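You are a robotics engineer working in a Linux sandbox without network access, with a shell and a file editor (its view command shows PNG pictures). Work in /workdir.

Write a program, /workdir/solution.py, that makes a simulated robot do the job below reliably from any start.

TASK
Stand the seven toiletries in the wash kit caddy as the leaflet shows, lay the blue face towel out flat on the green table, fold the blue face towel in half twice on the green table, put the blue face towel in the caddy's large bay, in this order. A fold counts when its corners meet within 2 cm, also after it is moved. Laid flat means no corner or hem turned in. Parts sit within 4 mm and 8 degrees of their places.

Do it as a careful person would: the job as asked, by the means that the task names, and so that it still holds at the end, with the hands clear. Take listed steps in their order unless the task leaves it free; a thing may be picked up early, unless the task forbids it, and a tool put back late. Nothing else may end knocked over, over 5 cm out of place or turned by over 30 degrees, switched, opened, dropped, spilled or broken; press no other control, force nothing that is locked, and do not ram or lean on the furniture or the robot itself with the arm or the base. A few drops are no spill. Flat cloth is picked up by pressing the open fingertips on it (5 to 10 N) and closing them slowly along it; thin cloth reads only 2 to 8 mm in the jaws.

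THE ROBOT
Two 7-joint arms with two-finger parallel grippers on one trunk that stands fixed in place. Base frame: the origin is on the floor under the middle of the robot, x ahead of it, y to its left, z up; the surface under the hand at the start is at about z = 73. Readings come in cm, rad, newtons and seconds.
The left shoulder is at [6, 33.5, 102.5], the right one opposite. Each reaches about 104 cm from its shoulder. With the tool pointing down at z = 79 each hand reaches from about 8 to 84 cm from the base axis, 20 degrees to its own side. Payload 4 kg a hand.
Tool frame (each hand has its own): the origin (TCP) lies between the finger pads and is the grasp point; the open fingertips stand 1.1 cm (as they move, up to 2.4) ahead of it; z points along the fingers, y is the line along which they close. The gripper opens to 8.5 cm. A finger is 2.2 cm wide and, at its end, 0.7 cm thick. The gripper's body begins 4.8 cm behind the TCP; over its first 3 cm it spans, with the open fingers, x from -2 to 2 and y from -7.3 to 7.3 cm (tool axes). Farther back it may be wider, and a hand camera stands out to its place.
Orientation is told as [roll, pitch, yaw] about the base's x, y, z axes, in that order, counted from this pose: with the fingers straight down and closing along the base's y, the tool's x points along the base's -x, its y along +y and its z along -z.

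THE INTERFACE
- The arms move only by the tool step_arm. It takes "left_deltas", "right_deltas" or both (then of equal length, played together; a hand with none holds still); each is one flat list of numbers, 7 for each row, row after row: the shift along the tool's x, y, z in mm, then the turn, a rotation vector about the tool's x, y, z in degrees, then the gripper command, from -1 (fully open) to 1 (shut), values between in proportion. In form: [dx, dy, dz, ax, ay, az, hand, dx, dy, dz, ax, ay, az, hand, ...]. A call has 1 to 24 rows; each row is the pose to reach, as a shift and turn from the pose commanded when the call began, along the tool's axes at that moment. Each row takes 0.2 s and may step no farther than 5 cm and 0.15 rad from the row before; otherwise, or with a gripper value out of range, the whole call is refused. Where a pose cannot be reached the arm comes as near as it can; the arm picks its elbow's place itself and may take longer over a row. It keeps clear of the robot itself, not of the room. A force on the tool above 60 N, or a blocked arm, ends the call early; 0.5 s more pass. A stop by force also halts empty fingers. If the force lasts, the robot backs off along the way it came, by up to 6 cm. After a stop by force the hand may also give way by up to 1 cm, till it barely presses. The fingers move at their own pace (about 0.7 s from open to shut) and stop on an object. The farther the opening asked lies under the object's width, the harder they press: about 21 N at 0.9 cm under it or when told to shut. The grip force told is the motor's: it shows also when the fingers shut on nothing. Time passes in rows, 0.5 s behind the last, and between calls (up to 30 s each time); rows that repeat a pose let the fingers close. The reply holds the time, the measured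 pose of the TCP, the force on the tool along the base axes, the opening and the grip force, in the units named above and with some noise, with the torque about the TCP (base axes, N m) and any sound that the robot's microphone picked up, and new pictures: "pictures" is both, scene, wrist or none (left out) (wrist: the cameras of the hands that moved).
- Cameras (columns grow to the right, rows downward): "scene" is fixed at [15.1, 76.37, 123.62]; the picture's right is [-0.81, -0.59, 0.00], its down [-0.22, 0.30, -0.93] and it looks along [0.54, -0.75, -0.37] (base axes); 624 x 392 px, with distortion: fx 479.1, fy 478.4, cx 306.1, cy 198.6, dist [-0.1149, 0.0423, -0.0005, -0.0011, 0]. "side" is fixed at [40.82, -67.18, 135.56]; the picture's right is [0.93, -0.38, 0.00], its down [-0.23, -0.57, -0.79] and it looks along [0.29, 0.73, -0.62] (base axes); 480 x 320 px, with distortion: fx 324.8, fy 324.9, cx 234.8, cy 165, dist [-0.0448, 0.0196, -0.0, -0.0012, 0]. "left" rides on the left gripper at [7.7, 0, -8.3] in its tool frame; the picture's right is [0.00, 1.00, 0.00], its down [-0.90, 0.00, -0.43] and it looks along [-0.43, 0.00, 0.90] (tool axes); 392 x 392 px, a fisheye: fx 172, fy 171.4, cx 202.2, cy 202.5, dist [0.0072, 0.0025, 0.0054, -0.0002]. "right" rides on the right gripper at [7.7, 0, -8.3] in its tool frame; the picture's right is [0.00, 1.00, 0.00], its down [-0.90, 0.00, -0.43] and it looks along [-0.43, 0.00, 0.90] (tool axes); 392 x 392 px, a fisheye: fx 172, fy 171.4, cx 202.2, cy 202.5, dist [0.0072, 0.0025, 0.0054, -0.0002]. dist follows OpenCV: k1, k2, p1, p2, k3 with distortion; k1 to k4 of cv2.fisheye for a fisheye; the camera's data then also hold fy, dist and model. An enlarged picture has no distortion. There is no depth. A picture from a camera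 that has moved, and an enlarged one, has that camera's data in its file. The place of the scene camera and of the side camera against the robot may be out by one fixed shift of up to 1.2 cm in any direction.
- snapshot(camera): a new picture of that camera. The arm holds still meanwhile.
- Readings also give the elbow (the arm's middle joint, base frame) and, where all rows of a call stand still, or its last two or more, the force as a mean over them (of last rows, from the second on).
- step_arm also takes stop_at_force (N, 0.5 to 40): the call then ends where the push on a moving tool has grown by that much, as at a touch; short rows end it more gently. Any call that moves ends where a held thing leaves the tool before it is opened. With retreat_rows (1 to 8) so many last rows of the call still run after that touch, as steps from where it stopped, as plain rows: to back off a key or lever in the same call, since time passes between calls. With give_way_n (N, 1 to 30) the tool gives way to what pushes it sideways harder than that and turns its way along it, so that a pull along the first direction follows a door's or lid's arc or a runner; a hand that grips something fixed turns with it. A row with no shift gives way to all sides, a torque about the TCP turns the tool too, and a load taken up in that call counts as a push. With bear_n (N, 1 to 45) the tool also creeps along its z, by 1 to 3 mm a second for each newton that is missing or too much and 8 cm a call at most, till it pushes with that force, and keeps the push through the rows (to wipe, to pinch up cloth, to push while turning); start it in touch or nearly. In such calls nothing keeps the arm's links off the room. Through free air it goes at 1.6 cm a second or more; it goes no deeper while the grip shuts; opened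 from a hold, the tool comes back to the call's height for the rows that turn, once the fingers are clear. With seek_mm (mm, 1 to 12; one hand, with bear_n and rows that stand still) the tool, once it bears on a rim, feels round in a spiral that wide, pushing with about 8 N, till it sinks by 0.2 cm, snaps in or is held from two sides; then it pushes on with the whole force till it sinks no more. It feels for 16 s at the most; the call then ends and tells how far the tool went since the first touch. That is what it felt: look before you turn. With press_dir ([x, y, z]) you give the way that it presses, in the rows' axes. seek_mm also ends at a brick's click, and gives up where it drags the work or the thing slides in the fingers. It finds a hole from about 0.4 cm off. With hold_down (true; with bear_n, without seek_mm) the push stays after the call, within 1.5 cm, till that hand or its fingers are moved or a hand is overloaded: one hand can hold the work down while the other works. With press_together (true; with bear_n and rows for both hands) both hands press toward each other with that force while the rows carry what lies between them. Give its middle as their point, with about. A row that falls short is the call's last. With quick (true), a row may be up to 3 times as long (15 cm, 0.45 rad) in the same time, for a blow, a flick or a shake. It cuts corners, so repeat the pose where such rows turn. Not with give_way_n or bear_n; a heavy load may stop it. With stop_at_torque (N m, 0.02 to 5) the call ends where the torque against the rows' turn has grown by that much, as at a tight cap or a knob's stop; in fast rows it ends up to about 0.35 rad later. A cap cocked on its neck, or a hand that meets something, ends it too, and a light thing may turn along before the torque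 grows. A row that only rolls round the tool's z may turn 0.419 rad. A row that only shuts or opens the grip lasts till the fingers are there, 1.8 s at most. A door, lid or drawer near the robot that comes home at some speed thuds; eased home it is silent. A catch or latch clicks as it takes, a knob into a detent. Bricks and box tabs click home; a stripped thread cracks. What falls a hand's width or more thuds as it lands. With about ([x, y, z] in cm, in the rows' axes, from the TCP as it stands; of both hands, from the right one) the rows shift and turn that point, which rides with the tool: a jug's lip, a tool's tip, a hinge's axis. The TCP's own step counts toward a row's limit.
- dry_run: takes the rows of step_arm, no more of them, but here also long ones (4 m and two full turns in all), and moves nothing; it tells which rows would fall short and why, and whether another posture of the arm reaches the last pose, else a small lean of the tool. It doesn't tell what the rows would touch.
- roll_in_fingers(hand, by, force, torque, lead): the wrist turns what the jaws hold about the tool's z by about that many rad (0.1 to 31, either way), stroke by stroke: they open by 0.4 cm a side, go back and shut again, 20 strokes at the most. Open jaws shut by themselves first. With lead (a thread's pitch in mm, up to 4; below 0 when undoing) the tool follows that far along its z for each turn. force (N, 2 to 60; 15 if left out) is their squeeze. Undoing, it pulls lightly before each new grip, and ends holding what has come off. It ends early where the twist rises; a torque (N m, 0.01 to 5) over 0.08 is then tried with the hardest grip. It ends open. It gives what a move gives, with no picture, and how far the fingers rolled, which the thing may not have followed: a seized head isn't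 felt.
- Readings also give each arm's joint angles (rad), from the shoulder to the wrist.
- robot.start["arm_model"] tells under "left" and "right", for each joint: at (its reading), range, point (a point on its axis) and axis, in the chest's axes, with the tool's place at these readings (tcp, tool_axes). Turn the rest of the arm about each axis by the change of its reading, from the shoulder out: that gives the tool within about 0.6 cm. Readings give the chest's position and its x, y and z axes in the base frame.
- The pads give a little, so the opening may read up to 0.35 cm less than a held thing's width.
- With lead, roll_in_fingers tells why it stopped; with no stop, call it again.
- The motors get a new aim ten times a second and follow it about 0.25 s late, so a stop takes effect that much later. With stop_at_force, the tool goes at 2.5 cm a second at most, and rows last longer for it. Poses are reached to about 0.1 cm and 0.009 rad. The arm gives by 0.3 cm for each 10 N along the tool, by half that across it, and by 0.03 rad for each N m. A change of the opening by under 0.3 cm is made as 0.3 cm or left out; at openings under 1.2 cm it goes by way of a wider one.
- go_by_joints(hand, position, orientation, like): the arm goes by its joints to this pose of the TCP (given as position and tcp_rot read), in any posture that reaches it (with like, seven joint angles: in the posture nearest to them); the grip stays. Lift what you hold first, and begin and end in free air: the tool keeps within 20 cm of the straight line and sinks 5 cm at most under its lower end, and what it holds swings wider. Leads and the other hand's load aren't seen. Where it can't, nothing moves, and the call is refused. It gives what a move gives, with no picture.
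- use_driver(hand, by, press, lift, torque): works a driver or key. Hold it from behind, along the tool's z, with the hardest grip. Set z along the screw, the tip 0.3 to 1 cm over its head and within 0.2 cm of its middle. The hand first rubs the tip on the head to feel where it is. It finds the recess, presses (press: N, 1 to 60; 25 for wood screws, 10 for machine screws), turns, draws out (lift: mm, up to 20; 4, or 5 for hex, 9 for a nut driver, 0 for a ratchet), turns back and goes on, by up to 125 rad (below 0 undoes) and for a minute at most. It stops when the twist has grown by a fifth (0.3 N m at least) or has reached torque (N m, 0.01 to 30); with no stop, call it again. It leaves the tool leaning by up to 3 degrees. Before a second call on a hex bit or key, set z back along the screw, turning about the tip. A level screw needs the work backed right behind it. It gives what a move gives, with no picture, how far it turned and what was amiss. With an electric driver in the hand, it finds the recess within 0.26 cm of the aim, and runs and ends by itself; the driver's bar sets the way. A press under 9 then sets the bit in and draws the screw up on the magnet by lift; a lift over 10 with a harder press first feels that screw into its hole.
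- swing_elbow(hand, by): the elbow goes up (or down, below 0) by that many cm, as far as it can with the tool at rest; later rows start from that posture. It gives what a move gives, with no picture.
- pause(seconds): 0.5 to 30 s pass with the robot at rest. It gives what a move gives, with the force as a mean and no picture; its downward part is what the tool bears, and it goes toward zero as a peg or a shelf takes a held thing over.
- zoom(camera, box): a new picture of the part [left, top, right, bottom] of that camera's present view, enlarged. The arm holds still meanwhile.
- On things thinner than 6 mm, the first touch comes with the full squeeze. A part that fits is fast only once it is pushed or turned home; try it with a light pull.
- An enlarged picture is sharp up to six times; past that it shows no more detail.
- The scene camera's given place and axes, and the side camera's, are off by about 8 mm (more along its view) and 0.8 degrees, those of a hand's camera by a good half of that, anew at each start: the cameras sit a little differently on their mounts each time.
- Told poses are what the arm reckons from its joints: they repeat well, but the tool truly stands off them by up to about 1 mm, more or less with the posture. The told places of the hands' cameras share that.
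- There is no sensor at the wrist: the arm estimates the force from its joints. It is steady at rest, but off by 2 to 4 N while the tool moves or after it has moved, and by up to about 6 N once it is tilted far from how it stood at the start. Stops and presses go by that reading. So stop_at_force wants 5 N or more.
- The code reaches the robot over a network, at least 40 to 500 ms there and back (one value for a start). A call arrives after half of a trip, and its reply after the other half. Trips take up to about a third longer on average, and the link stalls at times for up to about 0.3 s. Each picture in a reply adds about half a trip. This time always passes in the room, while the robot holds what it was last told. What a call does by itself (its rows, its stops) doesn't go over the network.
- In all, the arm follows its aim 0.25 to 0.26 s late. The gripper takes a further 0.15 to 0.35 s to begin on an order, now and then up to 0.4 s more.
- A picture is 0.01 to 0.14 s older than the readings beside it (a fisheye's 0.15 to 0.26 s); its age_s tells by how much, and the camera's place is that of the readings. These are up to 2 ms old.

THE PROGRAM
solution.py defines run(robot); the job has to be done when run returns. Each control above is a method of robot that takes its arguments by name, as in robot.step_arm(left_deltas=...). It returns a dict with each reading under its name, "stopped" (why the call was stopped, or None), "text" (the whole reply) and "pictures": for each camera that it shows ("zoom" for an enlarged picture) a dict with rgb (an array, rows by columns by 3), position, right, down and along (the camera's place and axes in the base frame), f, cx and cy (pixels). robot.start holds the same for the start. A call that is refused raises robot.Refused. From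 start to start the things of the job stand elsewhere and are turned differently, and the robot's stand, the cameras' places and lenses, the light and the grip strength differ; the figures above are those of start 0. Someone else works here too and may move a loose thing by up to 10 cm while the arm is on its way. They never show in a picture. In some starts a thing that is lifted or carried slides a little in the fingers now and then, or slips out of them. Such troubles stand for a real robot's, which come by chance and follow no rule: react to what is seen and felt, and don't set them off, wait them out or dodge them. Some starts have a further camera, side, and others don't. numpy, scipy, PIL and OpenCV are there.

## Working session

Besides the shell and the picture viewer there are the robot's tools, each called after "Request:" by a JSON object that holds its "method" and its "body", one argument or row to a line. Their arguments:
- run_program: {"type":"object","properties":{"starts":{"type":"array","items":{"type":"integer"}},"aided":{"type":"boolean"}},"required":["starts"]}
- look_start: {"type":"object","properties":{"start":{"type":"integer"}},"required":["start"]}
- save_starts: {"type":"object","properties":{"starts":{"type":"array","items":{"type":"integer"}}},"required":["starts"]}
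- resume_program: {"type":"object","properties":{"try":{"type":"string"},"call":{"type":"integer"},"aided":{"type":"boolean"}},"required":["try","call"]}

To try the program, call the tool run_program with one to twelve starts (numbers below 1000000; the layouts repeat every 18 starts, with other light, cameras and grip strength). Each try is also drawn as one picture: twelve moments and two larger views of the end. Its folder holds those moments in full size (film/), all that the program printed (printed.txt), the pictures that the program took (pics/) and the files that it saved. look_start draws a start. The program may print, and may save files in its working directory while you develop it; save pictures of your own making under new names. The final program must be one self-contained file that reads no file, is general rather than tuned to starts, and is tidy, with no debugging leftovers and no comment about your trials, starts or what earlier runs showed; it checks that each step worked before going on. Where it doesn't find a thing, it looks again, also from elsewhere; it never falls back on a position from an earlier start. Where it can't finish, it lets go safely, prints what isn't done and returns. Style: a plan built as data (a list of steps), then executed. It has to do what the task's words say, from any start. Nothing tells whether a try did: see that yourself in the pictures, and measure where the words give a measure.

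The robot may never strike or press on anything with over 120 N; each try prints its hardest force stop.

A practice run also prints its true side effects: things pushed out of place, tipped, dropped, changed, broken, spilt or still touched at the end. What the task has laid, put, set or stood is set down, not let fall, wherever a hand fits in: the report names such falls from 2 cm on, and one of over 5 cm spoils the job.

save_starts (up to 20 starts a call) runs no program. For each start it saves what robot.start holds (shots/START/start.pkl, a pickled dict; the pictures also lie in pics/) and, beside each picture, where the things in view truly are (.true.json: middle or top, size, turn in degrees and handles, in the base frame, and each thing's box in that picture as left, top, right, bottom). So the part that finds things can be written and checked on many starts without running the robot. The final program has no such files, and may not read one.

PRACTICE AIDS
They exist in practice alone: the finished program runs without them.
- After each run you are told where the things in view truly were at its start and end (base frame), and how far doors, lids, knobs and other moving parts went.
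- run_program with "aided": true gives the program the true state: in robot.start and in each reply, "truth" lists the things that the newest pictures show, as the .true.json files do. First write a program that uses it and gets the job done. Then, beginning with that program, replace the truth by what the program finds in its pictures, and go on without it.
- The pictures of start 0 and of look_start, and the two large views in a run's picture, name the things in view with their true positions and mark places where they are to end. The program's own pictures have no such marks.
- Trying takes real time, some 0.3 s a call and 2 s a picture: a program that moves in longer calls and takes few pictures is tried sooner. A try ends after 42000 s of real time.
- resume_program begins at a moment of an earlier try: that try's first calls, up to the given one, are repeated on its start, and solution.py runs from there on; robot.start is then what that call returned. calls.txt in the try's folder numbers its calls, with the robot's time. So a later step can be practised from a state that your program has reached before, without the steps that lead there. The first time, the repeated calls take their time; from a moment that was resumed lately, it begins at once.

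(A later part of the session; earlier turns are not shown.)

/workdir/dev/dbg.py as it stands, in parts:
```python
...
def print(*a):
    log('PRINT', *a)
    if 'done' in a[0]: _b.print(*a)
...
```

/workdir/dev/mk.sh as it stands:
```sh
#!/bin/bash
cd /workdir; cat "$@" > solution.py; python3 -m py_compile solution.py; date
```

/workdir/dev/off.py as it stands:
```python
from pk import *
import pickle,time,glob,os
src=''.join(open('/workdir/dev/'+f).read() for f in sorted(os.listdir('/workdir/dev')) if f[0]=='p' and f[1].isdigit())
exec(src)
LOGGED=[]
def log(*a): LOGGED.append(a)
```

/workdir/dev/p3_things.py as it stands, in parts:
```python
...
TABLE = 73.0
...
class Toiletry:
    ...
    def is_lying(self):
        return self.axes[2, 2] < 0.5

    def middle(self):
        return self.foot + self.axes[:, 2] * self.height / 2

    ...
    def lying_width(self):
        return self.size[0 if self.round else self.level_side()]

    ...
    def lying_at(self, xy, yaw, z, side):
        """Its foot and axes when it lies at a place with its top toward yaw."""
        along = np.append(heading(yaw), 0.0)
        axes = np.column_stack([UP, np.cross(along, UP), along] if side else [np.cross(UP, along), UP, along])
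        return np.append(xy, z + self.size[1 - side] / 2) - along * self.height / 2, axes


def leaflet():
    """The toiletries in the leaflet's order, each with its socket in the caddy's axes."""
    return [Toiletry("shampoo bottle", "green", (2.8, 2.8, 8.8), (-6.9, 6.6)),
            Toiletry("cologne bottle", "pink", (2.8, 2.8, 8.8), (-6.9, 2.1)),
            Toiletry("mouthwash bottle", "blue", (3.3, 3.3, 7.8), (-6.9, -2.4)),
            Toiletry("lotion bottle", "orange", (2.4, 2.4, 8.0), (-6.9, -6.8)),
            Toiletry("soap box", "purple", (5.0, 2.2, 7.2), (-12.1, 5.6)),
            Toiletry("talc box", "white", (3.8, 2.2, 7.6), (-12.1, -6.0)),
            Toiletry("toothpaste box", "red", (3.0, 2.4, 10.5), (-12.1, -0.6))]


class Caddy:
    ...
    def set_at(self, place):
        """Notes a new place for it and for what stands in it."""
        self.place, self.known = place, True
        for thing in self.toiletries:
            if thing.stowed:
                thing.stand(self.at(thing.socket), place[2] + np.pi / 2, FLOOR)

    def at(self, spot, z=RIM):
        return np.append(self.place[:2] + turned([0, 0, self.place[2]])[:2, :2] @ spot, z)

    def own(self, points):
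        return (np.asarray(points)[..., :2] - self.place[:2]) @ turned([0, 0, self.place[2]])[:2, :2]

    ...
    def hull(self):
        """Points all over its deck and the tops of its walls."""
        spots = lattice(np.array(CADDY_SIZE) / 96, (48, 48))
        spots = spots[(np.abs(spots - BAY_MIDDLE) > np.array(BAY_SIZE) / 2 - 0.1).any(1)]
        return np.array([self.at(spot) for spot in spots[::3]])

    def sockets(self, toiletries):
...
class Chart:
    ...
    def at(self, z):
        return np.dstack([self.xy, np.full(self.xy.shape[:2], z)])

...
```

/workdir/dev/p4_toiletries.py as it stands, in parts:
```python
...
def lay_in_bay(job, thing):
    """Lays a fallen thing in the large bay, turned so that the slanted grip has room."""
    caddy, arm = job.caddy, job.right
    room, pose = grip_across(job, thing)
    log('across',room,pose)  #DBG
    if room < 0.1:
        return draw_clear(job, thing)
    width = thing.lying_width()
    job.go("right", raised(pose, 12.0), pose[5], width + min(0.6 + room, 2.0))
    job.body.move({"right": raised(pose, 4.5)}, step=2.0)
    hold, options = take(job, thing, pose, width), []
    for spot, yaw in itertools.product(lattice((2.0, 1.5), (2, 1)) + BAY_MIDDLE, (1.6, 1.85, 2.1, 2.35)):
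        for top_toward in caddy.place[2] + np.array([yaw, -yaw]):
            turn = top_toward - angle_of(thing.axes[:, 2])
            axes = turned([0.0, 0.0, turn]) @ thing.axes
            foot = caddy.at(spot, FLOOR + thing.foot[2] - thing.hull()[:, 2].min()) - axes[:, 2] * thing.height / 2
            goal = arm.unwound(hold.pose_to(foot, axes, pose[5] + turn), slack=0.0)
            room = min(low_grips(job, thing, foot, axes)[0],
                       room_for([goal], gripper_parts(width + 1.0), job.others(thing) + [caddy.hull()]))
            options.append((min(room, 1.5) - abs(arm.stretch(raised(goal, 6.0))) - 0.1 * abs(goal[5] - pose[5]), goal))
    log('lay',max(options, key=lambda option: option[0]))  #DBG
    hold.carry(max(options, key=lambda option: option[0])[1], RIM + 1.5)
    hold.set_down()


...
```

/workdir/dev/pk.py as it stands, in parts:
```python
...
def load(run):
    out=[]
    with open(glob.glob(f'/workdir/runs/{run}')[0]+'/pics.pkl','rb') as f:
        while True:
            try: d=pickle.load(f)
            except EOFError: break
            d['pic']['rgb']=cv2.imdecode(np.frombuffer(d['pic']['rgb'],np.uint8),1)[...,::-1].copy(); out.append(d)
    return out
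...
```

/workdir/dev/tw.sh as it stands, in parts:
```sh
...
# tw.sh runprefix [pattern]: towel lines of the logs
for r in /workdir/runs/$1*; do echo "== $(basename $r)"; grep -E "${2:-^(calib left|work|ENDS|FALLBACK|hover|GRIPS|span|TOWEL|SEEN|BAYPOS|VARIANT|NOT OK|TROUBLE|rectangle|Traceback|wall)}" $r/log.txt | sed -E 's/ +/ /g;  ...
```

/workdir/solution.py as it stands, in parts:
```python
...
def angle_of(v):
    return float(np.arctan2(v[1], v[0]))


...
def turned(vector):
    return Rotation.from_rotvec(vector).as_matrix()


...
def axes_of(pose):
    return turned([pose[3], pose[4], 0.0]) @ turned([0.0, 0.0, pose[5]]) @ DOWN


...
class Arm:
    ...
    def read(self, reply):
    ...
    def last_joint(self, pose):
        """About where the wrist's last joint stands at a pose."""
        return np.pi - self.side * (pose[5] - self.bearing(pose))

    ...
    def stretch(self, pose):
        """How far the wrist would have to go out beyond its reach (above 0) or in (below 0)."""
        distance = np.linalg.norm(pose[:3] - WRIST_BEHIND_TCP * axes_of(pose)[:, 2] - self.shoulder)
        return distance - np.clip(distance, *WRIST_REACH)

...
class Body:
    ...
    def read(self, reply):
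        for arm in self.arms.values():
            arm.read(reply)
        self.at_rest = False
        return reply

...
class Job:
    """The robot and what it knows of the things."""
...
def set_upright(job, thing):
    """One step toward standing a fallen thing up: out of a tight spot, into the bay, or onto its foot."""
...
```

```bash
cd /workdir; python3 - <<'EOF'
def sub(path, old, new, count=1):
    s=open(path).read(); assert old in s, (path, old[:60]); open(path,'w').write(s.replace(old,new,count))
sub('dev/p3_things.py','''        return np.array([self.at(spot) for spot in spots[::3]])
''','''        return spots[::3] @ turned([0, 0, self.place[2]]).T[:2] + self.at((0.0, 0.0))
''')
EOF
cat > dev/lint.py <<'EOF'
import ast,sys,builtins,symtable,re
src=open(sys.argv[1] if len(sys.argv)>1 else '/workdir/solution.py').read()
top=symtable.symtable(src,'s','exec'); G={s.get_name() for s in top.get_symbols() if s.is_assigned() or s.is_imported() or s.is_namespace()}|set(dir(builtins))
def walk(t):
    for s in t.get_symbols():
        if s.is_global() and s.is_referenced() and s.get_name() not in G: print('undefined',s.get_name(),'in',t.get_name())
        if t.get_type()=='function' and s.is_local() and not s.is_referenced() and not s.is_parameter() and s.get_name()!='_' and not any(s.get_name() in [x.get_name() for x in c.get_symbols()] for c in t.get_children()) and '-u' in sys.argv: print('unused local',s.get_name(),t.get_name())
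    for c in t.get_children(): walk(c)
walk(top)
tree=ast.parse(src)
if '-u' in sys.argv:
    for n in ast.walk(tree):
        names=[n.name] if isinstance(n,(ast.FunctionDef,ast.ClassDef)) else []
        for name in names:
            if len(re.findall(r'\b'+name+r'\b',src))<2 and name not in('run',): print('unused',name)
    for g in G-set(dir(builtins)):
        if len(re.findall(r'\b'+g+r'\b',src))<2 and g!='run': print('unused global',g)
    for i,l in enumerate(src.split('\n')):
        if len(l)>120: print('long',i+1,len(l))
EOF
cat > dev/t22.py <<'EOF'
# kinematic fake: plans of the uprighting for all directions
from off import *
from scipy.spatial.transform import Rotation
class R: 
    start=pickle.load(open('/workdir/shots/0/start.pkl','rb'))
def drop_now(h): pass
import off; off.drop_now=drop_now
for cx,cy in ((53.3,-31),(68.3,-16),(68.3,-34)):
  for name in ('lotion bottle','toothpaste box'):
    job=Job(R); job.caddy.set_at(np.array([cx,cy,0.05])); th=[t for t in job.toiletries if t.name==name][0]
    for t in job.toiletries:
        if t is th: break
        t.stowed=True
    job.caddy.set_at(job.caddy.place); arm=job.right
    def follow(legs,opening=None,*a,**k):
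        p=np.atleast_2d(legs['right'])[-1]; arm.pose=p.copy(); arm.axes=axes_of(p)
        for q in np.atleast_2d(legs['right']):
            if abs(arm.stretch(q))>0.01 or abs(arm.last_joint(q))>3.3: print('   REACH',q,arm.stretch(q),arm.last_joint(q))
        if opening is not None: arm.asked=opening; arm.opening=max(opening,th.lying_width())
    job.body.follow=follow; job.body.swing=lambda h,p: follow({h:p})
    for yaw in (0.3,2.0,-2.6):
        th.foot,th.axes=th.lying_at(np.array([cx-20,cy+12]),yaw,TABLE,0); out=[]
        for k in range(3):
            if not th.is_lying(): break
            LOGGED.clear(); t0=time.time(); set_upright(job,th); th.foot[2]+=0.1
            out+=[(l[0],np.round(l[1][0] if l[0]=='lay' else l[1],1)) for l in LOGGED if l[0]!='carry']+[job.caddy.own(th.middle()),round(np.degrees(angle_of(th.axes[:,2])))]
        print(cx,cy,name,*[str(o).replace('np.float64','') for o in out],th.axes[2,2].round(3),th.foot[2].round(2))
EOF
dev/mk.sh dev/p[1-6]_*.py dev/e8.py dev/dbg.py; python3 dev/lint.py; cd dev; python3 t22.py
```

```text
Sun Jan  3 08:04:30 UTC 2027
undefined self in top
53.3 -31 lotion bottle ('low', (0.3)) ('across', (3.3)) ('lay', (1.4)) [ 4.8 -1.5] 95 ('low', (1.8)) [ 4.8 -1.5] -85 1.0 73.4
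53.3 -31 lotion bottle ('low', (3.9)) ('across', (3.9)) ('lay', (1.5)) [ 6.8 -1.5] 109 ('low', (2.5)) [ 6.8 -1.5] -71 1.0 73.4
53.3 -31 lotion bottle ('low', (-25.5)) ('across', (2.5)) ('lay', (1.4)) [8.8 1.5] -117 ('low', (2.1)) [8.8 1.5] 63 1.0 73.4
53.3 -31 toothpaste box ('low', (0.0)) ('across', (2.5)) ('lay', (1.4)) [ 4.8 -1.5] 95 ('low', (1.8)) [ 4.76 -0.25] -85 1.0 73.4
53.3 -31 toothpaste box ('low', (5.7)) ('across', (3.8)) ('lay', (1.5)) [ 6.8 -1.5] 109 ('low', (2.0)) [ 6.46 -0.3 ] -71 1.0 73.4
53.3 -31 toothpaste box ('low', (-24.8)) ('across', (1.1)) ('lay', (1.4)) [6.8 1.5] -103 ('low', (2.0)) [6.46 0.3 ] 77 1.0 73.4
68.3 -16 lotion bottle ('low', (-8.0)) ('across', (3.3)) ('lay', (1.3)) [ 4.8 -1.5] -89 ('low', (1.8)) [ 4.8 -1.5] 91 1.0 73.4
68.3 -16 lotion bottle ('low', (3.9)) ('across', (3.9)) ('lay', (1.1)) [ 4.8 -1.5] -89 ('low', (1.8)) [ 4.8 -1.5] 91 1.0 73.4
68.3 -16 lotion bottle ('low', (2.7)) ('across', (2.5)) ('lay', (1.4)) [ 4.8 -1.5] -89 ('low', (1.8)) [ 4.8 -1.5] 91 1.0 73.4
   REACH [ 73.09 -15.76  84.24   0.     0.    -4.69] 0.2765008288576638 -1.8073943489466995
68.3 -16 toothpaste box ('low', (-9.7)) ('across', (2.5)) ('lay', (1.3)) [ 4.8 -0. ] -89 ('low', (1.8)) [ 4.76 -1.25] 91 1.0 73.4
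   REACH [ 73.09 -15.76  84.24   0.     0.    -4.69] 0.2765008288576496 -1.8073943489466986
68.3 -16 toothpaste box ('low', (5.7)) ('across', (3.8)) ('lay', (1.1)) [ 4.8 -0. ] -89 ('low', (1.8)) [ 4.76 -1.25] 91 1.0 73.4
   REACH [ 73.09 -15.76  85.84   0.     0.    -1.55] 0.5827199084087482 1.334198304643094
68.3 -16 toothpaste box ('low', (2.4)) ('across', (1.1)) ('lay', (1.4)) [ 4.8 -0. ] -89 ('low', (1.8)) [ 4.76 -1.25] 91 1.0 73.4
   REACH [ 73.01 -33.26  76.1   -0.96  -0.08  -4.63] 0.07193516401751765 -1.4948149947927538
   REACH [ 73.01 -33.26  76.1   -0.96  -0.08  -4.63] 0.07193516401751765 -1.4948149947927538
68.3 -34 lotion bottle ('low', (-1.2)) ('across', (3.3)) ('lay', (1.4)) [ 4.8 -1.5] 95 ('low', (1.7)) [ 4.8 -1.5] -85 1.0 73.4
   REACH [ 75.17 -35.16  84.29   0.     0.    -4.38] 0.08737091444150735 -1.217429142180941
68.3 -34 lotion bottle ('low', (3.9)) ('across', (3.9)) ('lay', (1.5)) [ 6.8 -1.5] 109 ('low', (2.5)) [ 6.8 -1.5] -71 1.0 73.4
68.3 -34 lotion bottle ('low', (-2.1)) ('across', (2.5)) ('lay', (1.4)) [ 6.8 -0. ] -103 ('low', (1.8)) [ 6.8 -0. ] 77 1.0 73.4
   REACH [ 75.17 -35.16  85.84   0.     0.    -1.24] 0.38628328254304733 1.9241635114088518
68.3 -34 toothpaste box ('low', (-2.7)) ('across', (2.5)) ('lay', (1.3)) [ 6.8 -1.5] 109 ('low', (2.0)) [ 6.46 -0.3 ] -71 1.0 73.4
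   REACH [ 75.17 -35.16  85.84   0.     0.    -4.38] 0.38628328254304733 -1.217429142180941
68.3 -34 toothpaste box ('low', (5.7)) ('across', (1.5)) ('lay', (1.5)) [ 6.8 -1.5] 109 ('low', (2.0)) [ 6.46 -0.3 ] -71 1.0 73.4
68.3 -34 toothpaste box ('low', (-2.2)) ('across', (1.1)) ('lay', (1.4)) [6.8 1.5] -103 ('low', (2.0)) [6.46 0.3 ] 77 1.0 73.4
```

```bash
cd /workdir; sed -i 's/options.append((min(room, 1.5) - abs(arm.stretch(raised(goal, 6.0))) - 0.1 \* abs(goal\[5\] - pose\[5\]), goal))/stretch = abs(arm.stretch(raised(goal, 9.0)))\n            options.append((min(room, 1.5) - stretch - 0.1 * abs(goal[5] - pose[5]), goal))/' dev/p4_toiletries.py; dev/mk.sh dev/p[1-6]_*.py dev/e8.py dev/dbg.py
```

```text
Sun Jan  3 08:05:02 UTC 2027
```

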